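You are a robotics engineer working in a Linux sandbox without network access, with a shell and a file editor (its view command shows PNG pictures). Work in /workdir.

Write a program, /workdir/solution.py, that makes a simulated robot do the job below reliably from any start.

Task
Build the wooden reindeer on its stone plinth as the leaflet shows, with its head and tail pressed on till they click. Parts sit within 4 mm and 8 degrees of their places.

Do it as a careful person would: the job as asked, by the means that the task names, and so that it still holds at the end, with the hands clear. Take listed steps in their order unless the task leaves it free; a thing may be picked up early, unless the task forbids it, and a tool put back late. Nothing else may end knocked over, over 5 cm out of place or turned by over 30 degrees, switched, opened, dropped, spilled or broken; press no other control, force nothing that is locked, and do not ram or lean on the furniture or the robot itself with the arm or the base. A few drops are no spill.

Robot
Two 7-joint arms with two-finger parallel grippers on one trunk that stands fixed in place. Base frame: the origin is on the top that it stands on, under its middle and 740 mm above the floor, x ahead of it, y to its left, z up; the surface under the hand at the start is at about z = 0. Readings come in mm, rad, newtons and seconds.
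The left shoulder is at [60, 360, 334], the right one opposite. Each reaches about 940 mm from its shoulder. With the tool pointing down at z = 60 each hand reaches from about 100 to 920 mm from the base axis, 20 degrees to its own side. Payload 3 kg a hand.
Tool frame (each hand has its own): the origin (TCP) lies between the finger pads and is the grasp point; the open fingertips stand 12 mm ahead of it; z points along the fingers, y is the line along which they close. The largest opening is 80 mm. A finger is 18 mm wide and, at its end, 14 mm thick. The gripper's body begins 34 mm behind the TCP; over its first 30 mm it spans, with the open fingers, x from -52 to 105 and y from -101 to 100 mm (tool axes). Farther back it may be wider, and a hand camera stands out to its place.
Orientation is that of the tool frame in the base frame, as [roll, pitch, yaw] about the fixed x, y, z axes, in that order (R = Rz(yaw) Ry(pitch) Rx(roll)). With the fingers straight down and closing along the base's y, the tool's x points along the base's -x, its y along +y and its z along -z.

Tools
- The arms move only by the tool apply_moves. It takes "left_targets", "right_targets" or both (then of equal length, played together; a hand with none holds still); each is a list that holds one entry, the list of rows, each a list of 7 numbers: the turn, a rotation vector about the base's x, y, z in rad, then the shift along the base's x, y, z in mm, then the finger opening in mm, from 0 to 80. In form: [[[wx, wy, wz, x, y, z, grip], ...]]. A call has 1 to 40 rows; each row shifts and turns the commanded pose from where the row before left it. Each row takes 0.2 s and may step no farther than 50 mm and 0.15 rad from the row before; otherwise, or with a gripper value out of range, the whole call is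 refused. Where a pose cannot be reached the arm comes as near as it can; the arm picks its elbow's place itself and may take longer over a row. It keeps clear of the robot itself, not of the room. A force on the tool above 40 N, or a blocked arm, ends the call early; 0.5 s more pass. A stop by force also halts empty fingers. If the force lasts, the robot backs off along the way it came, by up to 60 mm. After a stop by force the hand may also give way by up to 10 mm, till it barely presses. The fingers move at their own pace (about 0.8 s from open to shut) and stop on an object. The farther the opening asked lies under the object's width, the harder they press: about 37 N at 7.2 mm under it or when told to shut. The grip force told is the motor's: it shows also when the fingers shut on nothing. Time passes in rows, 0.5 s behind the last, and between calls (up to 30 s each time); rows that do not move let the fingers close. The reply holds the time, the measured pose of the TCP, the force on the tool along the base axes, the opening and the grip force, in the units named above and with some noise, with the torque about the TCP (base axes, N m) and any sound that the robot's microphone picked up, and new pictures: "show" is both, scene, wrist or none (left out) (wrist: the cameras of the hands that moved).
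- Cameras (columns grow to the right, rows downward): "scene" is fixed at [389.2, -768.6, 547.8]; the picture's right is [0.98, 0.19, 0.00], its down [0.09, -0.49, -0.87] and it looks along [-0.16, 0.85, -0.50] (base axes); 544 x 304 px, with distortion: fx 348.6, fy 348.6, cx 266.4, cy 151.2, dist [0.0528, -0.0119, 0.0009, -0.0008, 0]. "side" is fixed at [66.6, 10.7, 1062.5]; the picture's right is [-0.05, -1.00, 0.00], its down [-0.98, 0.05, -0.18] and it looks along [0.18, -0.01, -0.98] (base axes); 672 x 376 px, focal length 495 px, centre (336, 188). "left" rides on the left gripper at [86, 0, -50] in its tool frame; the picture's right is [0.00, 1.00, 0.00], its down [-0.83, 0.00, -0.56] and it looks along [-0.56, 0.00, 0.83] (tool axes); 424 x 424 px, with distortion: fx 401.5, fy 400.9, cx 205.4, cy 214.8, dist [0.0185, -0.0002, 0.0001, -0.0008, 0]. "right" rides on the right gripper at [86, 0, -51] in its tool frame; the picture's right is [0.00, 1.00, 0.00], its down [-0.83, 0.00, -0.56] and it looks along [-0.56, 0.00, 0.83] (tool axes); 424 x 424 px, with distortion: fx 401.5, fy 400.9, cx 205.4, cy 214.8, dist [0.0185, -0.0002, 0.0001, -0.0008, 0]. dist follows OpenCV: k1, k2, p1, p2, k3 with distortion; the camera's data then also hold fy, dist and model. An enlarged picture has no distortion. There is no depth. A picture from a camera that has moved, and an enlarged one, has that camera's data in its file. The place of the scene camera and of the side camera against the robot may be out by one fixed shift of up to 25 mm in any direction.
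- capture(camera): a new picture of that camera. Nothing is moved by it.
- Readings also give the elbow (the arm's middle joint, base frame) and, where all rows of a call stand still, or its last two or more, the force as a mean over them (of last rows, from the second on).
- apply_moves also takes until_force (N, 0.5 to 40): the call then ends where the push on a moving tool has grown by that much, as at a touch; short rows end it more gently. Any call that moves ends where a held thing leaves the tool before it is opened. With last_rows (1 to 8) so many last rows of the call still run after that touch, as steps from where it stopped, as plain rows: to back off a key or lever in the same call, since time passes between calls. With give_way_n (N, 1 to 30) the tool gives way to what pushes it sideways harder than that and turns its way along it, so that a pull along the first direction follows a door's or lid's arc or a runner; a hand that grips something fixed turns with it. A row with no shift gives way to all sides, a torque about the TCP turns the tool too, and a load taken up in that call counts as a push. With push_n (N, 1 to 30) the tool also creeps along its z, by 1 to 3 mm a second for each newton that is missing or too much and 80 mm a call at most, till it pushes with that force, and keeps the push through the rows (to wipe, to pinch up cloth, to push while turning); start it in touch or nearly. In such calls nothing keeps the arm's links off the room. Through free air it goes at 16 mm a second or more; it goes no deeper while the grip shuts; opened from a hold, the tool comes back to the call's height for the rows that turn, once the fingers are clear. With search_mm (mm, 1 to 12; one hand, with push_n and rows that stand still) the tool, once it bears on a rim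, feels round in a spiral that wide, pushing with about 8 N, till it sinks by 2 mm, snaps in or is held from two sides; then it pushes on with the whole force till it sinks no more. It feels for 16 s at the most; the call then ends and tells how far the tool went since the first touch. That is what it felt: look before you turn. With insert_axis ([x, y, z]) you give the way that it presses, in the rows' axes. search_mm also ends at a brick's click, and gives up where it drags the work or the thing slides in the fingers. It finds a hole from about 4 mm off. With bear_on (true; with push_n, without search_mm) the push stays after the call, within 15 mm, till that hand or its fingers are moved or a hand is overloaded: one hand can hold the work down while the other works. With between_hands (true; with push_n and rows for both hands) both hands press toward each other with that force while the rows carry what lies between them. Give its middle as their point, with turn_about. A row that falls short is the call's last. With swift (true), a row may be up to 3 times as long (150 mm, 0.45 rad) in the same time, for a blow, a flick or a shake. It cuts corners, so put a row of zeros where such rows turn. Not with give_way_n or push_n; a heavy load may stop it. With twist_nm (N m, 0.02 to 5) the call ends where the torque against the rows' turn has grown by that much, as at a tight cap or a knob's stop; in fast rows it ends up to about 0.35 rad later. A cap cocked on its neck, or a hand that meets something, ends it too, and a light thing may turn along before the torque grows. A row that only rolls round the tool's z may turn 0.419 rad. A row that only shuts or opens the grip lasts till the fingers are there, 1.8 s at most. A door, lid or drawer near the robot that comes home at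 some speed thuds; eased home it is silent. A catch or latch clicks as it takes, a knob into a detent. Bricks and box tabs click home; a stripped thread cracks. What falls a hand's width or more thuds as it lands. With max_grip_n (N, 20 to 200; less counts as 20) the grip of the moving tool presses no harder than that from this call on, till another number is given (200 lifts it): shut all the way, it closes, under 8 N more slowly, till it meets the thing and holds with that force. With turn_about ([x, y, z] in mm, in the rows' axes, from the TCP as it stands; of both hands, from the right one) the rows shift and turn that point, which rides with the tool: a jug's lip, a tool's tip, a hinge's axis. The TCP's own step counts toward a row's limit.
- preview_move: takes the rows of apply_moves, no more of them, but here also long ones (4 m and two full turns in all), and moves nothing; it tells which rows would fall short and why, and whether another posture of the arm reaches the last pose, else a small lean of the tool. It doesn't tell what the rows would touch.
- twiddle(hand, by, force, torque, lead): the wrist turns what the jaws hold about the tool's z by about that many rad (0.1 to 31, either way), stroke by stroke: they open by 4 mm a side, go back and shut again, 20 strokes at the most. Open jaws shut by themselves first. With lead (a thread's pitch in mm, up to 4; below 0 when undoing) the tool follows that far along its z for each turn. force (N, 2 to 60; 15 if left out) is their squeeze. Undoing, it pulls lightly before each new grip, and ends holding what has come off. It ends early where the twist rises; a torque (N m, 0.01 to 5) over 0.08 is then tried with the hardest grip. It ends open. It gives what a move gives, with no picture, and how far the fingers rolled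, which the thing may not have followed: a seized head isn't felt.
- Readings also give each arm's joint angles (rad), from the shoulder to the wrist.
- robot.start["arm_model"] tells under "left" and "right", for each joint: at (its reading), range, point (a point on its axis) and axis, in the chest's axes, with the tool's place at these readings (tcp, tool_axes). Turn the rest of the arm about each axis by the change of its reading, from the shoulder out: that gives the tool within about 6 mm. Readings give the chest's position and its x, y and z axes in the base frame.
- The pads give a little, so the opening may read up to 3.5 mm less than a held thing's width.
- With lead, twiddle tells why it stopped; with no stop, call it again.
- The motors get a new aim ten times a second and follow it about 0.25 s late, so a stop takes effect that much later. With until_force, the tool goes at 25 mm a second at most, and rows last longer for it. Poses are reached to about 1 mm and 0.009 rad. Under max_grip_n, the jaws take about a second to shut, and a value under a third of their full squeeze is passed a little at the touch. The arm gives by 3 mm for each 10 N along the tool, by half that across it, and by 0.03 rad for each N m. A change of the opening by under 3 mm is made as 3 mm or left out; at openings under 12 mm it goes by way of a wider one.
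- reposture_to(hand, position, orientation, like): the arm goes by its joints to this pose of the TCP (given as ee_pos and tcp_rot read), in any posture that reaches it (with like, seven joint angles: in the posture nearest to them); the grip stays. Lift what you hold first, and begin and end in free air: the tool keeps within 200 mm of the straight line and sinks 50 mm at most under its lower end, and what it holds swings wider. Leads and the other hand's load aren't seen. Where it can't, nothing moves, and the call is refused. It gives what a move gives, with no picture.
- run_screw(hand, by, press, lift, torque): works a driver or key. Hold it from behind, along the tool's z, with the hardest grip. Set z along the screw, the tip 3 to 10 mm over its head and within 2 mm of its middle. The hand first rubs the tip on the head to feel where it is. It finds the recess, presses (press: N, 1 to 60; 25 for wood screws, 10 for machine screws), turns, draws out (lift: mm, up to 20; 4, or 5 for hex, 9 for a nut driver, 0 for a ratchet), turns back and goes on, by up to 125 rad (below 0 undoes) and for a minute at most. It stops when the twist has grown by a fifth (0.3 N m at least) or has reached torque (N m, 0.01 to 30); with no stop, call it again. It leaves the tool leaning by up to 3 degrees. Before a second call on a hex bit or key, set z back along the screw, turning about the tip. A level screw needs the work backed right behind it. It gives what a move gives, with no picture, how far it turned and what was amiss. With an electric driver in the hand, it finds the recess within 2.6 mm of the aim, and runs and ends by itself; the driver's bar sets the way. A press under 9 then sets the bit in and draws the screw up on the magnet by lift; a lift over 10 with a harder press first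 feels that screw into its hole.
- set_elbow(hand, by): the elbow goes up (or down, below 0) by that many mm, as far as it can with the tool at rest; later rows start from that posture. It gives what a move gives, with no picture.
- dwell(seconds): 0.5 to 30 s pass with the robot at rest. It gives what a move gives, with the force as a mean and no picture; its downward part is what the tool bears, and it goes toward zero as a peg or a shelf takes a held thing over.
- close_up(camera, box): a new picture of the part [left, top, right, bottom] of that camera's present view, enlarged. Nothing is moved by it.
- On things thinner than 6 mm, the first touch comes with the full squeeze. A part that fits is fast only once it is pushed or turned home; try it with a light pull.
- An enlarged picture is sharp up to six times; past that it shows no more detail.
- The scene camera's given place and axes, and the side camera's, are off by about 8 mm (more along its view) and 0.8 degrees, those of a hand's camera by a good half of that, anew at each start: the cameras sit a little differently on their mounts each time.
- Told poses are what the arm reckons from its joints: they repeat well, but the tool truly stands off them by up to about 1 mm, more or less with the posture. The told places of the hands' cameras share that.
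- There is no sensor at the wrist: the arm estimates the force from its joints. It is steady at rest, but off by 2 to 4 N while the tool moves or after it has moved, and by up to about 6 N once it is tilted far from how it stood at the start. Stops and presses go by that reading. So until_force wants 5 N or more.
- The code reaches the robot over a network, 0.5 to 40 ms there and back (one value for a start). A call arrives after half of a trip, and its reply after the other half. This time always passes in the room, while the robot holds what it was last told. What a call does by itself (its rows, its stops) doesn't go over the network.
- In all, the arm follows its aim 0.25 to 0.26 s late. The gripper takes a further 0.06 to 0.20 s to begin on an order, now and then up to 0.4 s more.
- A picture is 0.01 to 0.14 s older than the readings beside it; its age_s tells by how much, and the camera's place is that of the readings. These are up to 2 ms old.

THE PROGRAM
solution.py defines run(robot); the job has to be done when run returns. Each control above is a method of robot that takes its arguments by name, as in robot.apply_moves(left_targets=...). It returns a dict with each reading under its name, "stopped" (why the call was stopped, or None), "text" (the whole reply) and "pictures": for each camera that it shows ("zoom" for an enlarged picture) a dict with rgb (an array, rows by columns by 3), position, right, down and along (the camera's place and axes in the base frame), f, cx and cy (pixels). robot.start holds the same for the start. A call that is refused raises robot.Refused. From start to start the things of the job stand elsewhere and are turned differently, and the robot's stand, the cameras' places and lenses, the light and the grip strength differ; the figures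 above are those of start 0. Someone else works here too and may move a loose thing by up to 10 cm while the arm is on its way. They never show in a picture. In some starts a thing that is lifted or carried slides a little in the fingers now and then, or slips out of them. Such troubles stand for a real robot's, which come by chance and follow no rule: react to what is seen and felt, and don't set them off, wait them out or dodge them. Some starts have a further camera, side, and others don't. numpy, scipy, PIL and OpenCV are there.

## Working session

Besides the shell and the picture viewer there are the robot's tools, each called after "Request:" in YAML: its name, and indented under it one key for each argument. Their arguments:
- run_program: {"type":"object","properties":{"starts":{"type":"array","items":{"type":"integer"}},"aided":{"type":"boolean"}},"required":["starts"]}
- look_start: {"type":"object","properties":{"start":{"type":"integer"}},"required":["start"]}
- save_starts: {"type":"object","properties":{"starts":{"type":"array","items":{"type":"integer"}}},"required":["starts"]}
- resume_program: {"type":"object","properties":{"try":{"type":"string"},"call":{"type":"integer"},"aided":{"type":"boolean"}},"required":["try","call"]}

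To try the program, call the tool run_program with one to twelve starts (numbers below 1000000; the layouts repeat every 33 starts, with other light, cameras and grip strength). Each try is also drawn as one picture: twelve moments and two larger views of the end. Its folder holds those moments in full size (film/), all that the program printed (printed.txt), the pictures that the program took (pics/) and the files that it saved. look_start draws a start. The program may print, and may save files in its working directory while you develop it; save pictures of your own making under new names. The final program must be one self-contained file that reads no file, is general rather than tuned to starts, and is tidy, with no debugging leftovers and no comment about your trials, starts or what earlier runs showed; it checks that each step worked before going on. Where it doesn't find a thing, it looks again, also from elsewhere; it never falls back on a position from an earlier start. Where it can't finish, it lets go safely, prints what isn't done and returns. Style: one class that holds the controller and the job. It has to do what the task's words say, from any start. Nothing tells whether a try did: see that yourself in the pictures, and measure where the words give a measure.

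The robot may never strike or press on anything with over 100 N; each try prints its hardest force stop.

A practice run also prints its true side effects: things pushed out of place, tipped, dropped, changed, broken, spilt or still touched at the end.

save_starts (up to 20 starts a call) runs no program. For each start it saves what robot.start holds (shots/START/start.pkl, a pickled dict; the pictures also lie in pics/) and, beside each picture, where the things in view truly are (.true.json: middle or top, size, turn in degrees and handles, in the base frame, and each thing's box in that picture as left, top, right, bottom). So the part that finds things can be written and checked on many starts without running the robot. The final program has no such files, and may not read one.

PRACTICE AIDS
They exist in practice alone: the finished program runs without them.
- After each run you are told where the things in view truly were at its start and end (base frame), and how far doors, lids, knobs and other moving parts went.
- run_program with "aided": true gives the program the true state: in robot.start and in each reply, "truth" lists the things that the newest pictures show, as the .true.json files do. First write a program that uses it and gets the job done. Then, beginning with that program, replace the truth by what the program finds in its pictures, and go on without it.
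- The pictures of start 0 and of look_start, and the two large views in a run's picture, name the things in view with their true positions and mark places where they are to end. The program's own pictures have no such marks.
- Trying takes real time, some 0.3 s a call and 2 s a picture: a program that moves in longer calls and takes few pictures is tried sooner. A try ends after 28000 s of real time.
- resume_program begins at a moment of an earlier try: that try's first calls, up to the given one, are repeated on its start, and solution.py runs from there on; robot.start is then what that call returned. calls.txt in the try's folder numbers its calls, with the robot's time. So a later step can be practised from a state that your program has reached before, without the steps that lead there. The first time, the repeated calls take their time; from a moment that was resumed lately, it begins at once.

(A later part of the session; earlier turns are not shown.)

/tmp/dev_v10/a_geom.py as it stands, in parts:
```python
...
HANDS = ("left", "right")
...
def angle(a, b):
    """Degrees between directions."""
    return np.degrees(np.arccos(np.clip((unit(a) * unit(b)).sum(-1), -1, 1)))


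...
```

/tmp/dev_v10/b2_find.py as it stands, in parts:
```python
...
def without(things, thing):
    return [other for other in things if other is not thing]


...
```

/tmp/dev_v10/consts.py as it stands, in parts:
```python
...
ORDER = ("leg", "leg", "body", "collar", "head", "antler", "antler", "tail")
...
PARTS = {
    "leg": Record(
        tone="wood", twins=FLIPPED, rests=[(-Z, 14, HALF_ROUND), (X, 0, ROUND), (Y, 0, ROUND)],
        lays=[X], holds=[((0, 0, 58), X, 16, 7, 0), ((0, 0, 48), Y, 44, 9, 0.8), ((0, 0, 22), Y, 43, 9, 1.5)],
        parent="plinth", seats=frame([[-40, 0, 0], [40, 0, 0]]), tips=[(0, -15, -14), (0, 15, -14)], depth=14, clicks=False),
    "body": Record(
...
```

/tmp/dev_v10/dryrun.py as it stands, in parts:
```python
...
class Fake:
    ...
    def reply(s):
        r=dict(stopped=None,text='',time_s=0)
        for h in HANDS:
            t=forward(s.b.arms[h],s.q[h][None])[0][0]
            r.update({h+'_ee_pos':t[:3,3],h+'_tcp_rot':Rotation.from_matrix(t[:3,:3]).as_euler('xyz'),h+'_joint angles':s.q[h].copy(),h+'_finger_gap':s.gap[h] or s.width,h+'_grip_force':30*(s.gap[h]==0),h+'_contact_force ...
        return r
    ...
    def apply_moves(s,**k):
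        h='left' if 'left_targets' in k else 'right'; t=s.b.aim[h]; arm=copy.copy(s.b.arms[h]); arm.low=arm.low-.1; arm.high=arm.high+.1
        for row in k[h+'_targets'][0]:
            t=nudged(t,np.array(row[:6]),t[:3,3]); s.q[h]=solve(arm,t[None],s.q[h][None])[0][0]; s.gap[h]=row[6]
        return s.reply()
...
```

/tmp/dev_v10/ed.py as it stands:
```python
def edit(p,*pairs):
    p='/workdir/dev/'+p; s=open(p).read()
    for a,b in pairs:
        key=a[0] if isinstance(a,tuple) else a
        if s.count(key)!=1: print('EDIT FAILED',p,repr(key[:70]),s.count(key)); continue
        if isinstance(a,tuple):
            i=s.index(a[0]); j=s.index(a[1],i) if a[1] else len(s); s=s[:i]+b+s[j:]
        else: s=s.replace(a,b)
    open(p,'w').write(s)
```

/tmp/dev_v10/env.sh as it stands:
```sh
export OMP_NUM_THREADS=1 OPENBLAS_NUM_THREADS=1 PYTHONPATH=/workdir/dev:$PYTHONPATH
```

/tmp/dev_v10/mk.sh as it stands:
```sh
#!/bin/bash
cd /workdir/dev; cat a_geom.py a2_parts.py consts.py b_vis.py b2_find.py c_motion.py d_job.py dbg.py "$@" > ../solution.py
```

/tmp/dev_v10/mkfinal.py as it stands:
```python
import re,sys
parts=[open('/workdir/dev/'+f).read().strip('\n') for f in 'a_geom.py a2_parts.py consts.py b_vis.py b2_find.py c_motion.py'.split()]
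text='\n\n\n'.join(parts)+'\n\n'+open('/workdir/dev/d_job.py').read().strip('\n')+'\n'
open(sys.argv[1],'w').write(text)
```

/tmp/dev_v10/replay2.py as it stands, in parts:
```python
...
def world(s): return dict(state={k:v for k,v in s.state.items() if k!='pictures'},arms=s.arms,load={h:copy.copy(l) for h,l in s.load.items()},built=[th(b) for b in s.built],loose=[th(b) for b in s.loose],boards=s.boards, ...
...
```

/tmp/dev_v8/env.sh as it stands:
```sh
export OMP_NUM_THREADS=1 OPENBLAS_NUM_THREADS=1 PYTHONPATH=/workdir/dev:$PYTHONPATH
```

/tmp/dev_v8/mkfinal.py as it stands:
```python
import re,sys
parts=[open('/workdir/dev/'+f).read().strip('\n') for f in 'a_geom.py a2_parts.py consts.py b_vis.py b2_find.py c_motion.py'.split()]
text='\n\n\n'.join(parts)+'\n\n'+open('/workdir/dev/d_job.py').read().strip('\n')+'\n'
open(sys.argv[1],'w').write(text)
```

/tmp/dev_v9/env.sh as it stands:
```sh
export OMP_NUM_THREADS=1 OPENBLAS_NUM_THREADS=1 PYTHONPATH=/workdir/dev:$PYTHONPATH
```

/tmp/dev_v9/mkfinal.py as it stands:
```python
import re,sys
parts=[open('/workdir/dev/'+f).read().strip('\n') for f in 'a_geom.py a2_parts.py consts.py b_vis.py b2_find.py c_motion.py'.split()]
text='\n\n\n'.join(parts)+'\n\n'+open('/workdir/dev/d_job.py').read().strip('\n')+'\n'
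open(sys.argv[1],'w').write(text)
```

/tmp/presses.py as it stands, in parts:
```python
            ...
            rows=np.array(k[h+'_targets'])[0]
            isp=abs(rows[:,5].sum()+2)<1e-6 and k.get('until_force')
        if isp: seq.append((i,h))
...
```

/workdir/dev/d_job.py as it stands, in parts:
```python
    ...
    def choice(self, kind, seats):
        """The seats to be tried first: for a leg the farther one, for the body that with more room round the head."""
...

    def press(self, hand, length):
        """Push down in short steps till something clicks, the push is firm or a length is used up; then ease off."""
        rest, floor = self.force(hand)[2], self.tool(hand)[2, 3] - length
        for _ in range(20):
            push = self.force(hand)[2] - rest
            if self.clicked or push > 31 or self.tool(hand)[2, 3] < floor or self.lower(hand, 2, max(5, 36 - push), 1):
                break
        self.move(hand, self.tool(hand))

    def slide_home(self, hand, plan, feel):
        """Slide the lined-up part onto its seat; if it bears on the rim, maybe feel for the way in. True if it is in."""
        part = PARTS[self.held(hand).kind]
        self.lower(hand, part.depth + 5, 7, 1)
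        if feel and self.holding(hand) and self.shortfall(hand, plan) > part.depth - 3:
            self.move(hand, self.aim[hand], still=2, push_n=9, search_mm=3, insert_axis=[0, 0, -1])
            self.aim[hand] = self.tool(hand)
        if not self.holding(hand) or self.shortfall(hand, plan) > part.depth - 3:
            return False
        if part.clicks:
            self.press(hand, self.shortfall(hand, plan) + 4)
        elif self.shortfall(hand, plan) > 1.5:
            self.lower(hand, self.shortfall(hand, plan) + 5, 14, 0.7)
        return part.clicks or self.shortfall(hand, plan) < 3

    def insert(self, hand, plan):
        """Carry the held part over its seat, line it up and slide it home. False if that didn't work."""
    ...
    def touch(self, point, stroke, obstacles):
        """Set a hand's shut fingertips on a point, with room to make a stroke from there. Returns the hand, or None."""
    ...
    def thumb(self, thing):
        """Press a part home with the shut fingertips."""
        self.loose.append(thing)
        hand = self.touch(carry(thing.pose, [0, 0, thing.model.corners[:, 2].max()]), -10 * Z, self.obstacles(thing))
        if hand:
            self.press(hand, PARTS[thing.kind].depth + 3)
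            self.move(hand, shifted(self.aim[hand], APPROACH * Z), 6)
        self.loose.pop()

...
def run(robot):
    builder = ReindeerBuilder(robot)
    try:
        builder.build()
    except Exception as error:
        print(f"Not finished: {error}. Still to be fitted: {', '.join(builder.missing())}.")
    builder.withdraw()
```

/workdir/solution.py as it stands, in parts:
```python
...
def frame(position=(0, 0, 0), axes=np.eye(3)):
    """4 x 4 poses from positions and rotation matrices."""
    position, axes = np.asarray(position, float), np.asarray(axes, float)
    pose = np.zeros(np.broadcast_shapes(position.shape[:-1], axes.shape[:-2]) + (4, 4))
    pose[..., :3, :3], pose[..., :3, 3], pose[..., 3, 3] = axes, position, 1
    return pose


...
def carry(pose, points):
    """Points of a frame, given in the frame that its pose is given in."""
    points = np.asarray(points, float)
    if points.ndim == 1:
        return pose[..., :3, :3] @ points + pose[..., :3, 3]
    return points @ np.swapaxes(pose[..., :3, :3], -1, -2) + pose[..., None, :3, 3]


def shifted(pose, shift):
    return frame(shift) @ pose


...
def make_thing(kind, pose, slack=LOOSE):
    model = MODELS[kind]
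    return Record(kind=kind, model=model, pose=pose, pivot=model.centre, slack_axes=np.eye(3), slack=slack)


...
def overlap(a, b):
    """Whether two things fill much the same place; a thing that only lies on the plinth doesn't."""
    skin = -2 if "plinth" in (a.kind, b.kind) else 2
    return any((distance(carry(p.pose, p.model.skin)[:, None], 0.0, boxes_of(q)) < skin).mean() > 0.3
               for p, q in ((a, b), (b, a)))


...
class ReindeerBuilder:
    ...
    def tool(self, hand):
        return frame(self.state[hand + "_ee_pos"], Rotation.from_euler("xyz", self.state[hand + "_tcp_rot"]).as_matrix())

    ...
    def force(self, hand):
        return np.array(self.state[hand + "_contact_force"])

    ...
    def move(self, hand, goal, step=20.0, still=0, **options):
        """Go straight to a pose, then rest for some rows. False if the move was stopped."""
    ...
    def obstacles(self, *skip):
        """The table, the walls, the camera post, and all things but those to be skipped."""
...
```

```bash
cd /workdir && sed -n 1,135p dev/c_motion.py
```

```text
class ReindeerBuilder:
    """Drives the two arms and builds the reindeer with them."""

    def __init__(self, robot):
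        self.robot = robot
        self.state = start = robot.start
        self.random = np.random.default_rng(0)
        chest = frame(start["chest position"], np.array(start["chest axes"]).T)
        self.arms = {hand: arm_model(start["arm_model"][hand], chest) for hand in HANDS}
        self.aim = {hand: self.tool(hand) for hand in HANDS}
        self.opening = {hand: float(min(80, start[hand + "_finger_gap"])) for hand in HANDS}
        self.lens = start["pictures"]["left"]
        self.told_mount = {hand: inverse(self.tool(hand)) @ make_view(start["pictures"][hand], hand).told for hand in HANDS}
        self.mounts = {hand: np.eye(4) for hand in HANDS}
        self.load = {hand: None for hand in HANDS}
        self.trails = {hand: [] for hand in HANDS}  # the postures that each arm has come through, the latest first
        self.tints, self.bounds, self.sheet = {}, None, None
        self.boards, self.loose, self.built = [], [], []
        self.offset = np.eye(4)  # from where the parent of the part in work belongs to where it was last seen
        self.decoys, self.misses = [], []  # finds that were not there, and tool poses that didn't work
        self.clicked = self.bumped = False

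    # ------------------------------------------------------------ readings and plain moves

    def tool(self, hand):
        return frame(self.state[hand + "_ee_pos"], Rotation.from_euler("xyz", self.state[hand + "_tcp_rot"]).as_matrix())

    def joints(self, hand):
        return np.array(self.state[hand + "_joint angles"])

    def gap(self, hand):
        return self.state[hand + "_finger_gap"]

    def force(self, hand):
        return np.array(self.state[hand + "_contact_force"])

    def holding(self, hand):
        """Whether the fingers press on something. Fingers that are still closing are given time to arrive."""
        if self.opening[hand] == 0 and self.gap(hand) > 2 and self.state[hand + "_grip_force"] <= 5:
            self.move(hand, self.aim[hand], still=3)
        return self.state[hand + "_grip_force"] > 5 and self.gap(hand) > 2

    def rows(self, hand, goal, step):
        twist = twist_between(self.aim[hand], goal)
        count = max(1, int(np.ceil(max(np.linalg.norm(twist[3:]) / step, np.linalg.norm(twist[:3]) / (0.004 * step)))))
        return [[*map(float, twist / min(count, 36)), self.opening[hand]]] * min(count, 36)

    def move(self, hand, goal, step=20.0, still=0, **options):
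        """Go straight to a pose, then rest for some rows. False if the move was stopped."""
        start = self.aim[hand]
        rows = self.rows(hand, goal, step) + [[0, 0, 0, 0, 0, 0, self.opening[hand]]] * still
        self.state = self.robot.apply_moves(**{hand + "_targets": [rows]}, **options)
        self.clicked |= any(sound in str(self.state.get("heard")) for sound in ("snap", "click"))
        self.aim[hand] = goal
        short_by = np.linalg.norm(twist_between(goal, self.tool(hand))[3:])
        if self.state["stopped"] or (short_by > 5 and np.linalg.norm(self.force(hand)) < 5):
            twist, got = twist_between(start, goal), self.tool(hand)[:3, 3] - start[:3, 3]
            share = got @ twist[3:] / max(twist[3:] @ twist[3:], 1e-6)
            on_line = nudged(start, np.clip(share, 0, 1) * twist, start[:3, 3])
            off = np.linalg.norm(on_line[:3, 3] - self.tool(hand)[:3, 3])
            self.aim[hand] = on_line if off < 2.5 else self.tool(hand)
            return False
        return True

    def jaws(self, hand, opening):
        self.opening[hand] = float(np.clip(opening, 0, 80))
        self.move(hand, self.aim[hand])

    def in_reach(self, hand, *goals):
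        """Whether the arm's own controller can follow straight lines through these poses."""
        rows = [[*map(float, twist_between(a, b) / 4), self.opening[hand]]
                for a, b in zip((self.aim[hand],) + goals, goals) for _ in range(4)]
        return "fall short" not in self.robot.preview_move(**{hand + "_targets": [rows]})["text"]

    # ------------------------------------------------------------ free space

    def obstacles(self, *skip):
        """The table, the walls, the camera post, and all things but those to be skipped."""
        room = self.bounds or Record(far=650, left=545, right=-900)
        result = [slab([-900, -1500, -500], [1500, 1500, 0]), slab([room.far - 8, -1500, 0], [1500, 1500, 1500]),
                  slab([-900, room.left - 8, 0], [1500, 1500, 1500]), slab([-900, -1500, 0], [1500, room.right - 60, 160]),
                  slab([-70, -50, 0], [50, 50, 60]), slab([-90, -30, 50], [90, 30, 115]),
                  slab([-200, -25, 0], [15, 25, 1500]), slab([-250, -150, 780], [120, 150, 1500])]
        if self.bounds is None:
            return result + [slab([0, -900, 0], [900, 900, 130]), slab([500, -900, 0], [900, 900, 270])]
        for things, swell in (([self.sheet], 3), (self.boards + self.built, 0), (self.loose, 2)):
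            result += [box for thing in things if not any(thing is other for other in skip) for box in boxes_of(thing, swell)]
        return result

    def feet(self, leave=0.0):
        """The columns of both arms, as far round them as the arms' controller keeps clear, less some leave."""
        return [(frame(arm.points[0] * [1, 1, 0] + centre), np.array(half), swell - leave) for arm in self.arms.values()
                for centre, half, swell in (([0, 0, 120], [0, 0, 80], 101.5), ([-80, 0, 45], [0, 0, 0], 104))]

    def robot_obstacles(self, hand, other_joints=None):
        """Both arms' feet and the other arm with its load, as obstacles."""
        other = OTHER[hand]
        tool, centres, radii = link_balls(self.arms[other], np.atleast_2d(
            self.joints(other) if other_joints is None else other_joints))
        result = [(frame(c), np.zeros(3), r + 20) for row in centres for c, r in zip(row, radii)] + self.feet()
        if self.load[other]:
            load = self.load[other]
            result += [(at @ load.grip @ pose, half, 0.0) for at in tool for pose, half in load.thing.model.boxes]
        return result

    def hand_room(self, hand, tools, obstacles, cap=40.0):
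        """Free space round the gripper at each of these poses."""
        return np.minimum(finger_room(tools, self.gap(hand), obstacles, cap), palm_room(tools, obstacles, cap))

    def arm_room(self, hand, joints, obstacles):
        """Free space round the links from the elbow to the wrist in each posture, and between them and the shoulder."""
        _, centres, radii = link_balls(self.arms[hand], joints)
        links = slice(5, -len(BULK_BALLS))
        own = np.linalg.norm(centres[:, 9:, None] - centres[:, None, :5], axis=3) - radii[9:, None] - radii[:5] - 4
        bent = np.linalg.norm(centres[:, -len(BULK_BALLS):, None] - centres[:, None, 7:11], axis=3) \
            - radii[-len(BULK_BALLS):, None] - radii[7:11] + 8
        outer = distance(centres[:, links], radii[links] + 6, obstacles)
        return np.minimum.reduce([outer, own.min((1, 2)), bent.min((1, 2))])

    def room_for(self, hand, joints, obstacles):
        """For each posture: the free space round the hand with what it holds, that round the arm, and their least height."""
        tools, centres, radii = link_balls(self.arms[hand], joints)
        room, height = self.hand_room(hand, tools, obstacles), (centres[..., 2] - radii).min(1)
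        if self.load[hand]:
            points = carry(tools @ self.load[hand].grip, self.load[hand].thing.model.skin)
            room, height = np.minimum(room, distance(points, 3.0, obstacles)), np.minimum(height, points[..., 2].min(1))
        return np.c_[room, self.arm_room(hand, joints, obstacles), height]

    def postures(self, hand, poses, obstacles, seeds, hint=REST_POSTURE):
        """For each sequence of tool poses, the best postures that run through it, and their cost."""
        arm, (count, length) = self.arms[hand], poses.shape[:2]
        starts = REST_POSTURE + self.random.normal(size=(count, seeds, 7)) * [0.6, 0.4, 0.6, 0.3, 1.1, 0.6, 1.4]
        starts[:, 0], starts[:, 1] = self.joints(hand), hint
        poses, joints = np.repeat(poses, seeds, 0), np.zeros((count * seeds, length, 7))
```

```bash
cd /workdir/dev && . ./env.sh && python - <<'E'
from ed import edit
edit('d_job.py',
(('    def press(self, hand, length):','    def slide_home(self'),
'''    def press(self, hand, length):
        """Push down in short steps till something clicks, the push is firm or a length is used up; then ease off.

        Each step makes up for how far the arm has given sideways, so that the push stays straight.
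        """
        rest, start = self.force(hand)[2], self.tool(hand)[:3, 3]
        for _ in range(20):
            push, (x, y, sunk) = self.force(hand)[2] - rest, start - self.tool(hand)[:3, 3]
            step = np.r_[np.clip([x, y], -1.2, 1.2), -2]
            if self.clicked or push > 31 or sunk > length \\
                    or not self.move(hand, shifted(self.aim[hand], step), 1.4, until_force=max(5, 36 - push)):
                break
        self.move(hand, self.tool(hand))

'''),
('''        hand = self.touch(carry(thing.pose, [0, 0, thing.model.corners[:, 2].max()]), -10 * Z, self.obstacles(thing))
''','''        obstacles = self.obstacles(*[other for other in self.loose if overlap(other, thing)])
        hand = self.touch(carry(thing.pose, [0, 0, thing.model.corners[:, 2].max()]), -10 * Z, obstacles)
'''))
E
python - <<'E'
import subprocess
subprocess.run('cd /workdir && ./dev/mk.sh',shell=True)
import sys; sys.path.insert(0,'/workdir')
import solution as S, numpy as np
for k in S.PARTS:
    t=S.make_thing(k,np.eye(4)); print(k,S.overlap(t,t),S.overlap(t,S.make_thing(k,S.frame([1,1,2]))))
E
sed -i 's/abs(rows\[:,5\].sum()+2)<1e-6/abs(rows[:,5].sum()+2)<1e-4/' /tmp/presses.py; sed -n 500,510p /workdir/runs/030_start464/calls.txt
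```

```text
leg True True
body True True
collar True True
head True True
antler True True
tail True True
500 880.4 s apply_moves
501 880.4 s close_up
502 880.4 s close_up
503 881.6 s apply_moves
504 882.5 s apply_moves
505 883.5 s apply_moves
506 884.4 s apply_moves
507 888.0 s apply_moves
508 888.9 s apply_moves
509 889.8 s apply_moves
510 890.7 s apply_moves
```

```bash
cd /workdir && cat > solution.py <<'E'
import numpy as np
def run(robot):
    s = robot.start
    rest, start = s['right_contact_force'][2], np.array(s['right_ee_pos'])
    print(start, s['right_contact_force'])
    for _ in range(20):
        push, (x, y, sunk) = s['right_contact_force'][2] - rest, start - s['right_ee_pos']
        if push > 31 or sunk > 6 or s.get('heard'): break
        step = np.r_[np.clip([x, y], -1.2, 1.2), -2]
        s = robot.apply_moves(right_targets=[[[0, 0, 0, *map(float, step / 2), 0.0]] * 2], until_force=max(5, 36 - push))
        print(step.round(1), s['right_ee_pos'], s['right_contact_force'], s.get('heard'), s['stopped'])
        if s['stopped']: break
E
```

```text
(no output)
```

Request:
resume_program:
  try: "030_start464"
  call: 507

```text
start 464: the program ran to its end; ended at 894 s after 7 calls; force stops 0; side effects: deer body is still touched; deer tail is still touched; picture: runs/031_start464/film.png
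truly, at the start (base frame, mm): stone plinth middle [371.0, -29.0, 11.0], turned -127.0 degrees; leg pair middle [261.0, 187.0, 53.0], turned -90.0 degrees; leg pair middle [133.0, 164.0, 8.0], turned -54.0 degrees; reindeer body middle [322.0, 305.0, 60.0], turned -17.0 degrees; red collar middle [141.0, -233.0, 17.0], turned 52.0 degrees; antler middle [304.0, -235.0, 44.0], turned -93.0 degrees; antler middle [301.0, -295.0, 44.0], turned -93.0 degrees; reindeer head middle [201.0, -317.0, 34.0], turned -93.0 degrees; white tail middle [339.0, -489.0, 8.0], turned -17.0 degrees; second reindeer parts board middle [286.0, -319.0, 13.0], turned -93.0 degrees; reindeer leaflet middle [621.0, 233.0, 133.0], turned -91.0 degrees
truly, at the end (base frame, mm): stone plinth middle [371.0, -29.0, 11.0], turned -127.0 degrees; leg pair middle [348.0, -60.0, 57.0], turned -126.0 degrees; leg pair middle [396.0, 4.0, 57.0], turned -127.0 degrees; reindeer body middle [373.0, -27.0, 134.0], turned -127.0 degrees; red collar middle [348.0, -62.0, 139.0], turned -23.0 degrees; antler middle [327.0, -42.0, 224.0], turned 52.0 degrees; antler middle [372.0, -76.0, 224.0], turned -128.0 degrees; reindeer head middle [338.0, -74.0, 182.0], turned -128.0 degrees; white tail middle [402.0, 11.0, 141.0], turned 47.0 degrees; first reindeer parts board middle [346.0, 272.0, 9.0], turned -90.0 degrees; reindeer leaflet middle [621.0, 233.0, 133.0], turned -91.0 degrees; second reindeer parts board middle [286.0, -319.0, 13.0], turned -93.0 degrees
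[406.   16.3 147.3] [2.4, -0.8, 3.1]
[ 0.  0. -2.] [405.8, 16.4, 147.2] [3.0, -1.3, 7.2] None None
[ 0.2 -0.1 -2. ] [406.3, 16.9, 147.0] [2.4, -0.4, 12.2] None None
[-0.3 -0.6 -2. ] [406.3, 16.6, 146.9] [2.2, 0.4, 16.8] None None
[-0.3 -0.3 -2. ] [406.5, 17.3, 146.8] [3.4, -0.2, 22.2] None None
[-0.5 -1.  -2. ] [406.5, 17.2, 146.8] [3.2, 0.6, 27.1] None None
[-0.5 -0.9 -2. ] [406.6, 17.1, 146.8] [2.8, 1.7, 31.6] None None
[-0.6 -0.8 -2. ] [406.4, 17.0, 146.8] [3.6, 2.0, 36.4] None None
```

```bash
cd /workdir && . dev/env.sh && python dev/mkfinal.py /workdir/solution.py && cat dev/dryrun.py && sed -n '/^def grasps/,/^def pinches/p' dev/b2_find.py; sed -n '/    def go_to_best/,/    def snap/p' dev/c_motion.py; nproc
```

```text
"""Kinematic dry run of all moves of the job, without pictures."""
import sys,time; sys.path.insert(0,'/workdir/dev')
from plantest import *
S._p=lambda *a: None
class Ref(Exception): pass
class Fake:
    Refused=Ref; log=[]
    def __init__(s,b): s.b=b; s.q={h:PARKED.copy() for h in HANDS}; s.gap={h:80. for h in HANDS}; s.width=0
    def reply(s):
        r=dict(stopped=None,text='',time_s=0)
        for h in HANDS:
            t=forward(s.b.arms[h],s.q[h][None])[0][0]
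            r.update({h+'_ee_pos':t[:3,3],h+'_tcp_rot':Rotation.from_matrix(t[:3,:3]).as_euler('xyz'),h+'_joint angles':s.q[h].copy(),h+'_finger_gap':s.gap[h] or s.width,h+'_grip_force':30*(s.gap[h]==0),h+'_contact_force':[0,0,0]})
        return r
    def reposture_to(s,hand,position,like,orientation): s.q[hand]=np.array(like); return s.reply()
    def preview_move(s,**k): return dict(text='')
    def apply_moves(s,**k):
        h='left' if 'left_targets' in k else 'right'; t=s.b.aim[h]; arm=copy.copy(s.b.arms[h]); arm.low=arm.low-.1; arm.high=arm.high+.1
        for row in k[h+'_targets'][0]:
            t=nudged(t,np.array(row[:6]),t[:3,3]); s.q[h]=solve(arm,t[None],s.q[h][None])[0][0]; s.gap[h]=row[6]
        return s.reply()
S._draw=lambda *a: None
ReindeerBuilder.snap=lambda s,h,*a: Record(pose=s.camera(h))
for arg in sys.argv[2:]:
    n=int(arg); flip=sys.argv[1]=='flip'
    b=world(n); b.robot=f=Fake(b); b.state=f.reply(); b.aim={h:b.tool(h) for h in HANDS}; notes=[]; t0=time.time()
    if flip:
        ch=b.choice
        b.choice=lambda kind,seats: ch(kind,seats) if kind!='body' else seats[[np.abs(seats-ch(kind,seats)).sum((1,2)).argmax()]]
    def check(name,fn,*a):
        t=time.time(); r=fn(*a)
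        if not r or time.time()-t>12: notes.append('%s:%s%s(%.0fs)'%(kind[:2],name,'' if r else '!',time.time()-t))
        return r
    for kind in ORDER:
        thing=min((t for t in b.loose if t.kind==kind),key=lambda t:t.pose[2,2]); done=False
        for attempt in range(5):
            h=b.handiest(middle(thing),330)[0]; b.make_way(h)
            check('inspect',lambda: len(b.views_of(h,middle(thing)+0.3*thing.model.radius*CORNERS,58,250,100,without(b.loose+b.built,thing)))==2)
            plan=b._plan=b.best_plan(thing)
            if plan is None: notes.append(kind[:2]+':NOPLAN'); break
            h=plan.hand; thing.pose=plan.start; b.make_way(h); b.jaws(h,plan.width+2*plan.margin); grasp=thing.pose@plan.hold
            if not check('near',b.come_near,h,plan.pick_joints[0],backed(grasp,APPROACH)): b.misses.append((h,grasp)); continue
            b.move(h,grasp); f.width=plan.width; b.jaws(h,0); b.loose=without(b.loose,thing)
            b.load[h]=Record(thing=thing,opening=plan.width+8,grip=inverse(plan.hold)); b.move(h,shifted(grasp,plan.lift))
            ok=check('carry',b.carry_over,h,plan.goal,plan); tool=plan.goal@plan.hold
            if ok and plan.final:
                ok=check('watch',b.watch,h,plan)
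                if ok:
                    first=Record(pose=b.camera(OTHER[h])); b.move(h,shifted(tool,(PARTS[kind].depth+9)*Z))
                    check('watch2',b.watch,h,plan,[first])
                else: b.misses.append((h,tool))
            if not ok:
                b.load[h]=None; b.jaws(h,40); thing.pose=plan.start; b.loose.append(thing); continue
            b.move(h,tool); t=b.let_go(h)
            if plan.final: b.built.append(make_thing(kind,plan.goal@inverse(plan.twin))); done=True; break
            thing=make_thing(kind,plan.goal); b.loose.append(thing)
        if not done:
            notes.append(kind[:2]+':UNDONE'); b.loose=without(b.loose,thing); b.built.append(make_thing(kind,b.seats(kind)[0]))
    b.withdraw(); kind='en'
    for h in HANDS: check('park',b.park,h)
    print(n,' '.join(notes),'%.0fs'%(time.time()-t0),flush=True)
def grasps(kind):
    """Ways to hold a part: tool poses in its frame by direction and by offset of the pads, their widths and costs."""
    own = boxes_of(make_thing(kind, np.eye(4)))
    offsets = np.array([(x, 0, z) for z in (0, 2, -2.5, -4.8, -6.5, -8.2) for x in (0, -3, 3, -6, 6)], float)
    poses, widths, costs = [], [], []
    for point, axis, width, play, cost in PARTS[kind].holds:
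        axes = (swing(Y, axis) @ turn(Y, ROUND)[:, None] @ turn(Z, [0, 180])).reshape(-1, 3, 3)
        tools = frame(point, axes)[:, None] @ frame(offsets - 3 * Z)
        flat = tools.reshape(-1, 4, 4)
        room = np.minimum.reduce([palm_room(flat, own) - 4, finger_room(flat, width + 2, own)]
                                 + [finger_room(backed(flat, back), width + 10, own) - 1 for back in (0, 8, 16, 26)])
        poses.append(tools)
        widths += [width] * len(tools)
        costs.append(np.where(room.reshape(len(tools), -1) > 0, cost + (offsets ** 2).sum(1) / play ** 2, np.inf))
    return np.vstack(poses), np.array(widths), np.vstack(costs)


def crowding(tools, widths, obstacles, margin, rise):
    """The cost of grasps for lack of room, on the way in and as the hand rises. The fingers open by a margin a side."""
    costs = np.full(len(tools), np.inf)
    free = finger_room(tools, widths + 2 * margin, obstacles, 1) > 0.9
    tools, widths = tools[free], widths[free]
    fingers = np.minimum.reduce([finger_room(backed(tools, back), widths + 2 * margin, obstacles, 5) for back in (0, 12, 28)]
                                + [finger_room(shifted(tools, up * Z), widths, obstacles, 5) for up in (0, rise / 6)])
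    palm = np.minimum.reduce([palm_room(backed(tools, APPROACH), obstacles, 20)]
                             + [palm_room(shifted(tools, up * Z), obstacles, 20) for up in {0, rise / 3, rise}])
    costs[free] = np.where((fingers > 0.9) & (palm > 2.5), 0.5 * (1 - fingers / 5) ** 2 + 1.5 * (1 - palm / 20) ** 3, np.inf)
    return costs


def grasp_costs(kind, poses, obstacles, margin, slant):
    """The cost of each grasp on a part at each of these poses, by direction, offset and pose.

    A tool that slants by that many degrees costs 1.
    """
    holds, widths, own = grasps(kind)
    costs = np.full(own.shape + (len(poses),), np.inf)
    tools = poses @ holds[:, None, 0]
    slants = angle(tools[..., :3, 2], -Z)
    way, pose = np.nonzero((slants < 92) & np.isfinite(own).any(1)[:, None])
    hopeful = palm_room(tools[way, pose], obstacles, 0) > -8
    k, offset = np.nonzero(np.isfinite(own[way]) & hopeful[:, None])
    way, pose = way[k], pose[k]
    costs[way, offset, pose] = (slants[way, pose] / slant) ** 2 + crowding(
        poses[pose] @ holds[way, offset], widths[way], obstacles, margin, LIFT + 10)
    return costs


def pinches(thing, axes):
    def go_to_best(self, hand, tools, costs, obstacles=None, sink=0):
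        """Travel to the cheapest of these tool poses that the arm can reach, and sink from by so much. False if none."""
        obstacles, loaded = obstacles or self.obstacles() + self.robot_obstacles(hand), self.holding(hand)
        room = self.hand_room(hand, tools, obstacles)
        costs = np.where(room > (4 if sink else 14), costs + (1 - room / 40), np.inf)
        order, failed = np.argsort(costs)[:min(np.isfinite(costs).sum(), 800)], []
        for chunk in (order[k:k + 160] for k in range(0, len(order), 160)):
            joints, cost = self.postures(hand, shifted(tools[chunk, None], -np.outer(np.unique([0, sink]), Z)), obstacles, 5)
            good = np.isfinite(cost)
            chunk, joints, cost = chunk[good], joints[good, 0], cost[good] + costs[chunk[good]]
            if good.any():
                change = joints - self.joints(hand)
                way = self.joints(hand) + np.linspace(0.15, 0.85, 6)[:, None, None] * change
                clash = np.maximum(0, -self.room_for(hand, way.reshape(-1, 7), obstacles)[:, :2].min(1))
                cost += 0.3 * np.abs(change).max(1) + clash.reshape(6, -1).mean(0) / 12
            for _ in range(min(3, good.sum())):
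                k = np.argmin(cost + sum(8 * np.exp(-((joints - other)[:, :4] ** 2).sum(1)) for other in failed))
                if self.travel(hand, joints[k], tools[chunk[k]]):
                    return True
                failed.append(joints[k])
                if len(failed) == 7 or loaded != self.holding(hand):
                    return False
        return False

    def look(self, hand, points, elevation, ranges, earlier=(), blinds=(), obstacles=None, axis=None):
        """Bring a hand's camera to where it sees points from about an elevation.

        It looks past the blinds, from aside of earlier views and, if an axis is given, partly along that.
        """
        points = np.atleast_2d(points)
        target = points.mean(0)
        heights, bearings = np.radians([(h, b) for h in (12, 22, 34, 48, 62, 76, 89.9) if abs(h - elevation) < 42
                                        for b in range(0, 360, 20 if h < 70 else 45 if h < 80 else 360)]).T
        directions = np.c_[np.cos(heights) * np.cos(bearings), np.cos(heights) * np.sin(bearings), np.sin(heights)]
        costs = ((np.degrees(heights) - elevation) / 22) ** 2
        for view in earlier:
            costs += 5 * (1 - np.linalg.norm(np.cross(directions, unit(view.pose[:3, 3] - target)), axis=1))
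        if axis is not None:
            costs += 6 * np.maximum(0, 0.65 - np.abs(directions @ axis))
        for k, direction in enumerate(directions if blinds else ()):
            eye = target + ranges[0] * direction
            costs[k] += 6 * np.any([hidden(points, eye, *blind) for blind in blinds], 0).mean()
        tools, index = self.view_poses(hand, target, directions, ranges, np.arange(0, 360, 40))
        far = np.linalg.norm(self.camera(hand, tools)[:, :3, 3] - target, axis=1) - ranges[0]
        return self.go_to_best(hand, tools, costs[index] + np.abs(far) / 120, obstacles)
1
```

```bash
cd /workdir && . dev/env.sh && python - <<'E'
s=open('dev/dryrun.py').read()
s=s[:s.index('for arg in sys.argv[2:]')]+'''
for n in range(33):
  notes=[]
  for flip in (0,1):
    b=world(n); b.robot=f=Fake(b); b.state=f.reply(); b.aim={h:b.tool(h) for h in HANDS}
    b.press=lambda *a: notes.append('%s%.0f'%(a[0][0],angle(b.tool(a[0])[:3,2],-Z)))
    b.lower=lambda *a: True
    for kind in ORDER:
        thing=next(t for t in b.loose if t.kind==kind); b.loose=without(b.loose,thing)
        seats=b.seats(kind); seat=seats[0]
        if kind=='body':
            c=b.choice(kind,seats); seat=seats[np.abs(seats-c).sum((1,2)).argmax()] if flip else c[0]
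        new=make_thing(kind,seat)
        if PARTS[kind].clicks:
            k=len(notes); b.thumb(make_thing(kind,shifted(seat,1.2*Z)))
            if len(notes)==k: notes.append(kind+'!!')
        b.built.append(new)
  print(n,' '.join(notes),end=' | ',flush=True)
'''
open('dev/thumbtest.py','w').write(s)
E
timeout 560 python dev/thumbtest.py
```

```text
0 r0 l0 r0 r0 | 1 l0 r0 r0 l0 | 2 l0 r0 r0 l0 | 3 l0 r0 l0 l0 | 4 l0 l0 l0 l0 | 5 r0 r0 r0 r0 | 6 r0 r0 r0 r0 | 7 l0 r0 r0 l0 | 8 r0 r0 r0 r0 | 9 l0 l0 l0 l0 | 10 l0 l0 l0 l0 | 11 l0 r0 r0 l0 | 12 l0 l0 l0 l0 | 13 r0 r0 r0 l0 | 14 l0 l0 l0 l0 | 15 l0 r0 l0 l0 | 16 r0 r0 r0 r0 | 17 l0 l0 l0 l0 | 18 r0 r0 r0 r0 | 19 l0 l0 l0 l0 | 20 l0 l0 l0 l0 | 21 l0 l0 l0 l0 | 22 r0 r0 r0 r0 | 23 l0 l0 l0 r0 | 24 r0 l0 r0 r0 | 25 r0 r0 r0 r0 | 26 r0 l0 l0 r0 | 27 r0 r0 r0 l0 | 28 l0 r0 r0 l0 | 29 l0 r0 r0 l0 | 30 r0 r0 r0 r0 | 31 r0 r0 r0 r0 | 32 l0 r0 r0 l0 | 
```

```bash
cd /workdir && . dev/env.sh && python dev/mkfinal.py /workdir/solution.py && wc -l solution.py && awk 'length>130' solution.py | wc -l && python -c "import solution; print('ok')" && md5sum solution.py; rm -rf /tmp/dev_v10; cp -r dev /tmp/dev_v10
```

```text
2208 solution.py
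0
ok
5e17fa6b4675a4d7d29da54088da5de4  solution.py
```

Request:
run_program:
  starts: [495,498,499,502,505,508,511,525]

```text
start 495: the program ran to its end; ended at 860 s after 538 calls; force stops 0; side effects: none; picture: runs/032_start495/film.png
truly, at the start (base frame, mm): stone plinth middle [387.0, 67.0, 11.0], turned -155.0 degrees; leg pair middle [265.0, 250.0, 53.0], turned -76.0 degrees; leg pair middle [248.0, 318.0, 53.0], turned -76.0 degrees; reindeer body middle [392.0, 287.0, 60.0], turned 129.0 degrees; red collar middle [217.0, -187.0, 24.0], turned 169.0 degrees; antler middle [337.0, -214.0, 44.0], turned -79.0 degrees; antler middle [349.0, -272.0, 44.0], turned -79.0 degrees; reindeer head middle [256.0, -317.0, 34.0], turned -79.0 degrees; white tail middle [281.0, -92.0, 8.0], turned -172.0 degrees; reindeer leaflet middle [615.0, 325.0, 133.0], turned -90.0 degrees; second reindeer parts board middle [340.0, -300.0, 13.0], turned -79.0 degrees; first reindeer parts board middle [327.0, 353.0, 9.0], turned -76.0 degrees
truly, at the end (base frame, mm): stone plinth middle [387.0, 67.0, 11.0], turned -155.0 degrees; leg pair middle [423.0, 84.0, 57.0], turned -155.0 degrees; leg pair middle [351.0, 50.0, 57.0], turned 25.0 degrees; reindeer body middle [387.0, 67.0, 134.0], turned -156.0 degrees; red collar middle [348.0, 50.0, 138.0], turned -140.0 degrees; antler middle [339.0, 74.0, 223.0], turned 24.0 degrees; antler middle [361.0, 24.0, 223.0], turned -156.0 degrees; reindeer head middle [333.0, 42.0, 181.0], turned -156.0 degrees; white tail middle [431.0, 87.0, 140.0], turned 75.0 degrees

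start 498: the program ran to its end; ended at 883 s after 522 calls; force stops 0; side effects: none; picture: runs/032_start498/film.png
truly, at the start (base frame, mm): stone plinth middle [384.0, -73.0, 11.0], turned -3.0 degrees; leg pair middle [265.0, 144.0, 53.0], turned -90.0 degrees; leg pair middle [146.0, 243.0, 8.0], turned -5.0 degrees; reindeer body middle [412.0, 178.0, 60.0], turned -54.0 degrees; red collar middle [225.0, -180.0, 6.0], turned 24.0 degrees; antler middle [349.0, -263.0, 44.0], turned -87.0 degrees; antler middle [352.0, -323.0, 44.0], turned -87.0 degrees; reindeer head middle [254.0, -354.0, 34.0], turned -87.0 degrees; white tail middle [441.0, -193.0, 8.0], turned -31.0 degrees; reindeer leaflet middle [619.0, 204.0, 133.0], turned -91.0 degrees; second reindeer parts board middle [339.0, -349.0, 13.0], turned -87.0 degrees; first reindeer parts board middle [350.0, 230.0, 9.0], turned -90.0 degrees
truly, at the end (base frame, mm): stone plinth middle [384.0, -73.0, 11.0], turned -3.0 degrees; leg pair middle [344.0, -71.0, 57.0], turned 177.0 degrees; leg pair middle [424.0, -75.0, 57.0], turned -3.0 degrees; reindeer body middle [384.0, -73.0, 134.0], turned 177.0 degrees; red collar middle [341.0, -71.0, 138.0], turned 64.0 degrees; antler middle [345.0, -45.0, 224.0], turned -3.0 degrees; antler middle [342.0, -100.0, 222.0], turned 177.0 degrees; reindeer head middle [324.0, -70.0, 181.0], turned 177.0 degrees; white tail middle [432.0, -76.0, 140.0], turned -77.0 degrees

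start 499: the program ran to its end; ended at 1019 s after 604 calls; force stops 0; side effects: none; picture: runs/032_start499/film.png
truly, at the start (base frame, mm): stone plinth middle [363.0, -98.0, 11.0], turned -176.0 degrees; leg pair middle [261.0, 188.0, 53.0], turned -93.0 degrees; leg pair middle [147.0, 193.0, 8.0], turned -50.0 degrees; reindeer body middle [338.0, 257.0, 60.0], turned 92.0 degrees; red collar middle [290.0, -223.0, 17.0], turned 27.0 degrees; antler middle [397.0, -342.0, 44.0], turned -119.0 degrees; antler middle [368.0, -395.0, 44.0], turned -119.0 degrees; reindeer head middle [268.0, -371.0, 34.0], turned -119.0 degrees; white tail middle [317.0, -447.0, 26.0], turned -119.0 degrees; second reindeer parts board middle [343.0, -410.0, 13.0], turned -119.0 degrees; reindeer leaflet middle [620.0, 242.0, 133.0], turned -89.0 degrees; first reindeer parts board middle [349.0, 269.0, 9.0], turned -93.0 degrees
truly, at the end (base frame, mm): stone plinth middle [363.0, -98.0, 11.0], turned -176.0 degrees; leg pair middle [323.0, -101.0, 57.0], turned 4.0 degrees; leg pair middle [403.0, -95.0, 57.0], turned -176.0 degrees; reindeer body middle [364.0, -98.0, 134.0], turned 5.0 degrees; red collar middle [407.0, -95.0, 138.0], turned -168.0 degrees; antler middle [402.0, -67.0, 222.0], turned 5.0 degrees; antler middle [407.0, -123.0, 222.0], turned -175.0 degrees; reindeer head middle [423.0, -94.0, 180.0], turned 5.0 degrees; white tail middle [316.0, -102.0, 140.0], turned 30.0 degrees

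start 502: the program ran to its end; ended at 904 s after 566 calls; force stops 0; side effects: none; picture: runs/032_start502/film.png
truly, at the start (base frame, mm): stone plinth middle [405.0, -17.0, 11.0], turned -86.0 degrees; leg pair middle [234.0, 214.0, 53.0], turned -87.0 degrees; leg pair middle [229.0, 284.0, 53.0], turned -87.0 degrees; reindeer body middle [305.0, 348.0, 60.0], turned 2.0 degrees; red collar middle [162.0, -265.0, 6.0], turned 53.0 degrees; antler middle [362.0, -262.0, 44.0], turned -90.0 degrees; antler middle [362.0, -322.0, 44.0], turned -90.0 degrees; reindeer head middle [263.0, -349.0, 34.0], turned -90.0 degrees; white tail middle [420.0, -171.0, 8.0], turned 138.0 degrees; reindeer leaflet middle [617.0, 199.0, 133.0], turned -88.0 degrees; second reindeer parts board middle [348.0, -347.0, 13.0], turned -90.0 degrees; first reindeer parts board middle [313.0, 304.0, 9.0], turned -87.0 degrees
truly, at the end (base frame, mm): stone plinth middle [405.0, -17.0, 11.0], turned -86.0 degrees; leg pair middle [402.0, 23.0, 57.0], turned 94.0 degrees; leg pair middle [408.0, -57.0, 57.0], turned -87.0 degrees; reindeer body middle [405.0, -17.0, 134.0], turned -86.0 degrees; red collar middle [407.0, -60.0, 138.0], turned -4.0 degrees; antler middle [380.0, -58.0, 223.0], turned 94.0 degrees; antler middle [436.0, -55.0, 222.0], turned -86.0 degrees; reindeer head middle [409.0, -76.0, 180.0], turned -86.0 degrees; white tail middle [402.0, 31.0, 140.0], turned -44.0 degrees

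start 505: the program ran to its end; ended at 722 s after 463 calls; force stops 0; side effects: none; picture: runs/032_start505/film.png
truly, at the start (base frame, mm): stone plinth middle [387.0, -60.0, 11.0], turned -160.0 degrees; leg pair middle [139.0, 205.0, 8.0], turned -78.0 degrees; leg pair middle [262.0, 305.0, 53.0], turned -90.0 degrees; reindeer body middle [394.0, 322.0, 60.0], turned -157.0 degrees; red collar middle [154.0, -210.0, 6.0], turned -19.0 degrees; antler middle [358.0, -247.0, 44.0], turned -84.0 degrees; antler middle [364.0, -307.0, 44.0], turned -84.0 degrees; reindeer head middle [268.0, -343.0, 34.0], turned -84.0 degrees; white tail middle [352.0, -379.0, 26.0], turned -84.0 degrees; reindeer leaflet middle [617.0, 207.0, 133.0], turned -91.0 degrees; second reindeer parts board middle [352.0, -333.0, 13.0], turned -84.0 degrees; first reindeer parts board middle [347.0, 320.0, 9.0], turned -90.0 degrees
truly, at the end (base frame, mm): stone plinth middle [387.0, -60.0, 11.0], turned -160.0 degrees; leg pair middle [425.0, -46.0, 57.0], turned 20.0 degrees; leg pair middle [350.0, -74.0, 57.0], turned 20.0 degrees; reindeer body middle [388.0, -60.0, 134.0], turned -160.0 degrees; red collar middle [348.0, -75.0, 138.0], turned 46.0 degrees; antler middle [340.0, -48.0, 222.0], turned 19.0 degrees; antler middle [358.0, -101.0, 222.0], turned -161.0 degrees; reindeer head middle [332.0, -81.0, 180.0], turned -161.0 degrees; white tail middle [433.0, -44.0, 140.0], turned -85.0 degrees

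start 508: the program ran to its end; ended at 724 s after 451 calls; force stops 0; side effects: none; picture: runs/032_start508/film.png
truly, at the start (base frame, mm): stone plinth middle [361.0, 41.0, 11.0], turned 116.0 degrees; leg pair middle [229.0, 332.0, 53.0], turned -99.0 degrees; leg pair middle [240.0, 401.0, 53.0], turned -99.0 degrees; reindeer body middle [395.0, 401.0, 60.0], turned -31.0 degrees; red collar middle [178.0, -255.0, 16.0], turned -145.0 degrees; antler middle [350.0, -155.0, 44.0], turned -93.0 degrees; antler middle [346.0, -215.0, 44.0], turned -93.0 degrees; reindeer head middle [246.0, -236.0, 34.0], turned -93.0 degrees; white tail middle [323.0, -284.0, 26.0], turned -93.0 degrees; reindeer leaflet middle [606.0, 319.0, 133.0], turned -92.0 degrees; second reindeer parts board middle [330.0, -239.0, 13.0], turned -93.0 degrees
truly, at the end (base frame, mm): stone plinth middle [361.0, 41.0, 11.0], turned 116.0 degrees; leg pair middle [344.0, 76.0, 57.0], turned -63.0 degrees; leg pair middle [380.0, 5.0, 57.0], turned -64.0 degrees; reindeer body middle [362.0, 40.0, 134.0], turned -64.0 degrees; red collar middle [382.0, 1.0, 138.0], turned 177.0 degrees; antler middle [355.0, -8.0, 223.0], turned 116.0 degrees; antler middle [405.0, 16.0, 223.0], turned -64.0 degrees; reindeer head middle [389.0, -13.0, 181.0], turned -64.0 degrees; white tail middle [341.0, 83.0, 140.0], turned -139.0 degrees

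start 511: the program ran to its end; ended at 804 s after 481 calls; force stops 0; side effects: none; picture: runs/032_start511/film.png
truly, at the start (base frame, mm): stone plinth middle [321.0, 64.0, 11.0], turned 126.0 degrees; leg pair middle [218.0, 331.0, 53.0], turned -104.0 degrees; leg pair middle [235.0, 399.0, 53.0], turned -104.0 degrees; reindeer body middle [350.0, 439.0, 60.0], turned -55.0 degrees; red collar middle [158.0, -237.0, 6.0], turned 178.0 degrees; antler middle [350.0, -126.0, 44.0], turned -86.0 degrees; antler middle [354.0, -186.0, 44.0], turned -86.0 degrees; reindeer head middle [257.0, -219.0, 34.0], turned -86.0 degrees; white tail middle [347.0, -387.0, 8.0], turned 154.0 degrees; reindeer leaflet middle [605.0, 307.0, 133.0], turned -91.0 degrees; second reindeer parts board middle [341.0, -212.0, 13.0], turned -86.0 degrees
truly, at the end (base frame, mm): stone plinth middle [321.0, 64.0, 11.0], turned 126.0 degrees; leg pair middle [297.0, 96.0, 57.0], turned -54.0 degrees; leg pair middle [344.0, 32.0, 57.0], turned -54.0 degrees; reindeer body middle [321.0, 64.0, 134.0], turned -54.0 degrees; red collar middle [347.0, 29.0, 138.0], turned 168.0 degrees; antler middle [323.0, 14.0, 222.0], turned 126.0 degrees; antler middle [368.0, 47.0, 222.0], turned -54.0 degrees; reindeer head middle [356.0, 16.0, 180.0], turned -54.0 degrees; white tail middle [293.0, 103.0, 140.0], turned 51.0 degrees

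start 525: the program ran to its end; ended at 2916 s after 1137 calls; force stops 0; side effects: none; picture: runs/032_start525/film.png
truly, at the start (base frame, mm): stone plinth middle [349.0, 88.0, 11.0], turned 161.0 degrees; leg pair middle [241.0, 271.0, 53.0], turned -89.0 degrees; leg pair middle [240.0, 341.0, 53.0], turned -89.0 degrees; reindeer body middle [418.0, 304.0, 60.0], turned 109.0 degrees; red collar middle [190.0, -259.0, 16.0], turned -158.0 degrees; antler middle [356.0, -178.0, 44.0], turned -90.0 degrees; antler middle [357.0, -238.0, 44.0], turned -90.0 degrees; reindeer head middle [258.0, -265.0, 34.0], turned -90.0 degrees; white tail middle [321.0, -93.0, 8.0], turned 156.0 degrees; reindeer leaflet middle [591.0, 283.0, 133.0], turned -91.0 degrees; first reindeer parts board middle [324.0, 357.0, 9.0], turned -89.0 degrees; second reindeer parts board middle [343.0, -263.0, 13.0], turned -90.0 degrees
truly, at the end (base frame, mm): stone plinth middle [349.0, 89.0, 11.0], turned 161.0 degrees; leg pair middle [311.0, 102.0, 57.0], turned 161.0 degrees; leg pair middle [382.0, 77.0, 57.0], turned 161.0 degrees; reindeer body middle [474.0, -266.0, 23.0], turned 48.0 degrees; red collar middle [498.0, -230.0, 22.0], turned 54.0 degrees; antler middle [427.0, -234.0, 4.0], turned -56.0 degrees; antler middle [433.0, 165.0, 119.0], turned 6.0 degrees; reindeer head middle [477.0, -191.0, 18.0], turned 50.0 degrees; white tail middle [556.0, -227.0, 9.0], turned 123.0 degrees
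Not finished: the antler could not be fitted. Still to be fitted: antler, antler, tail.
```

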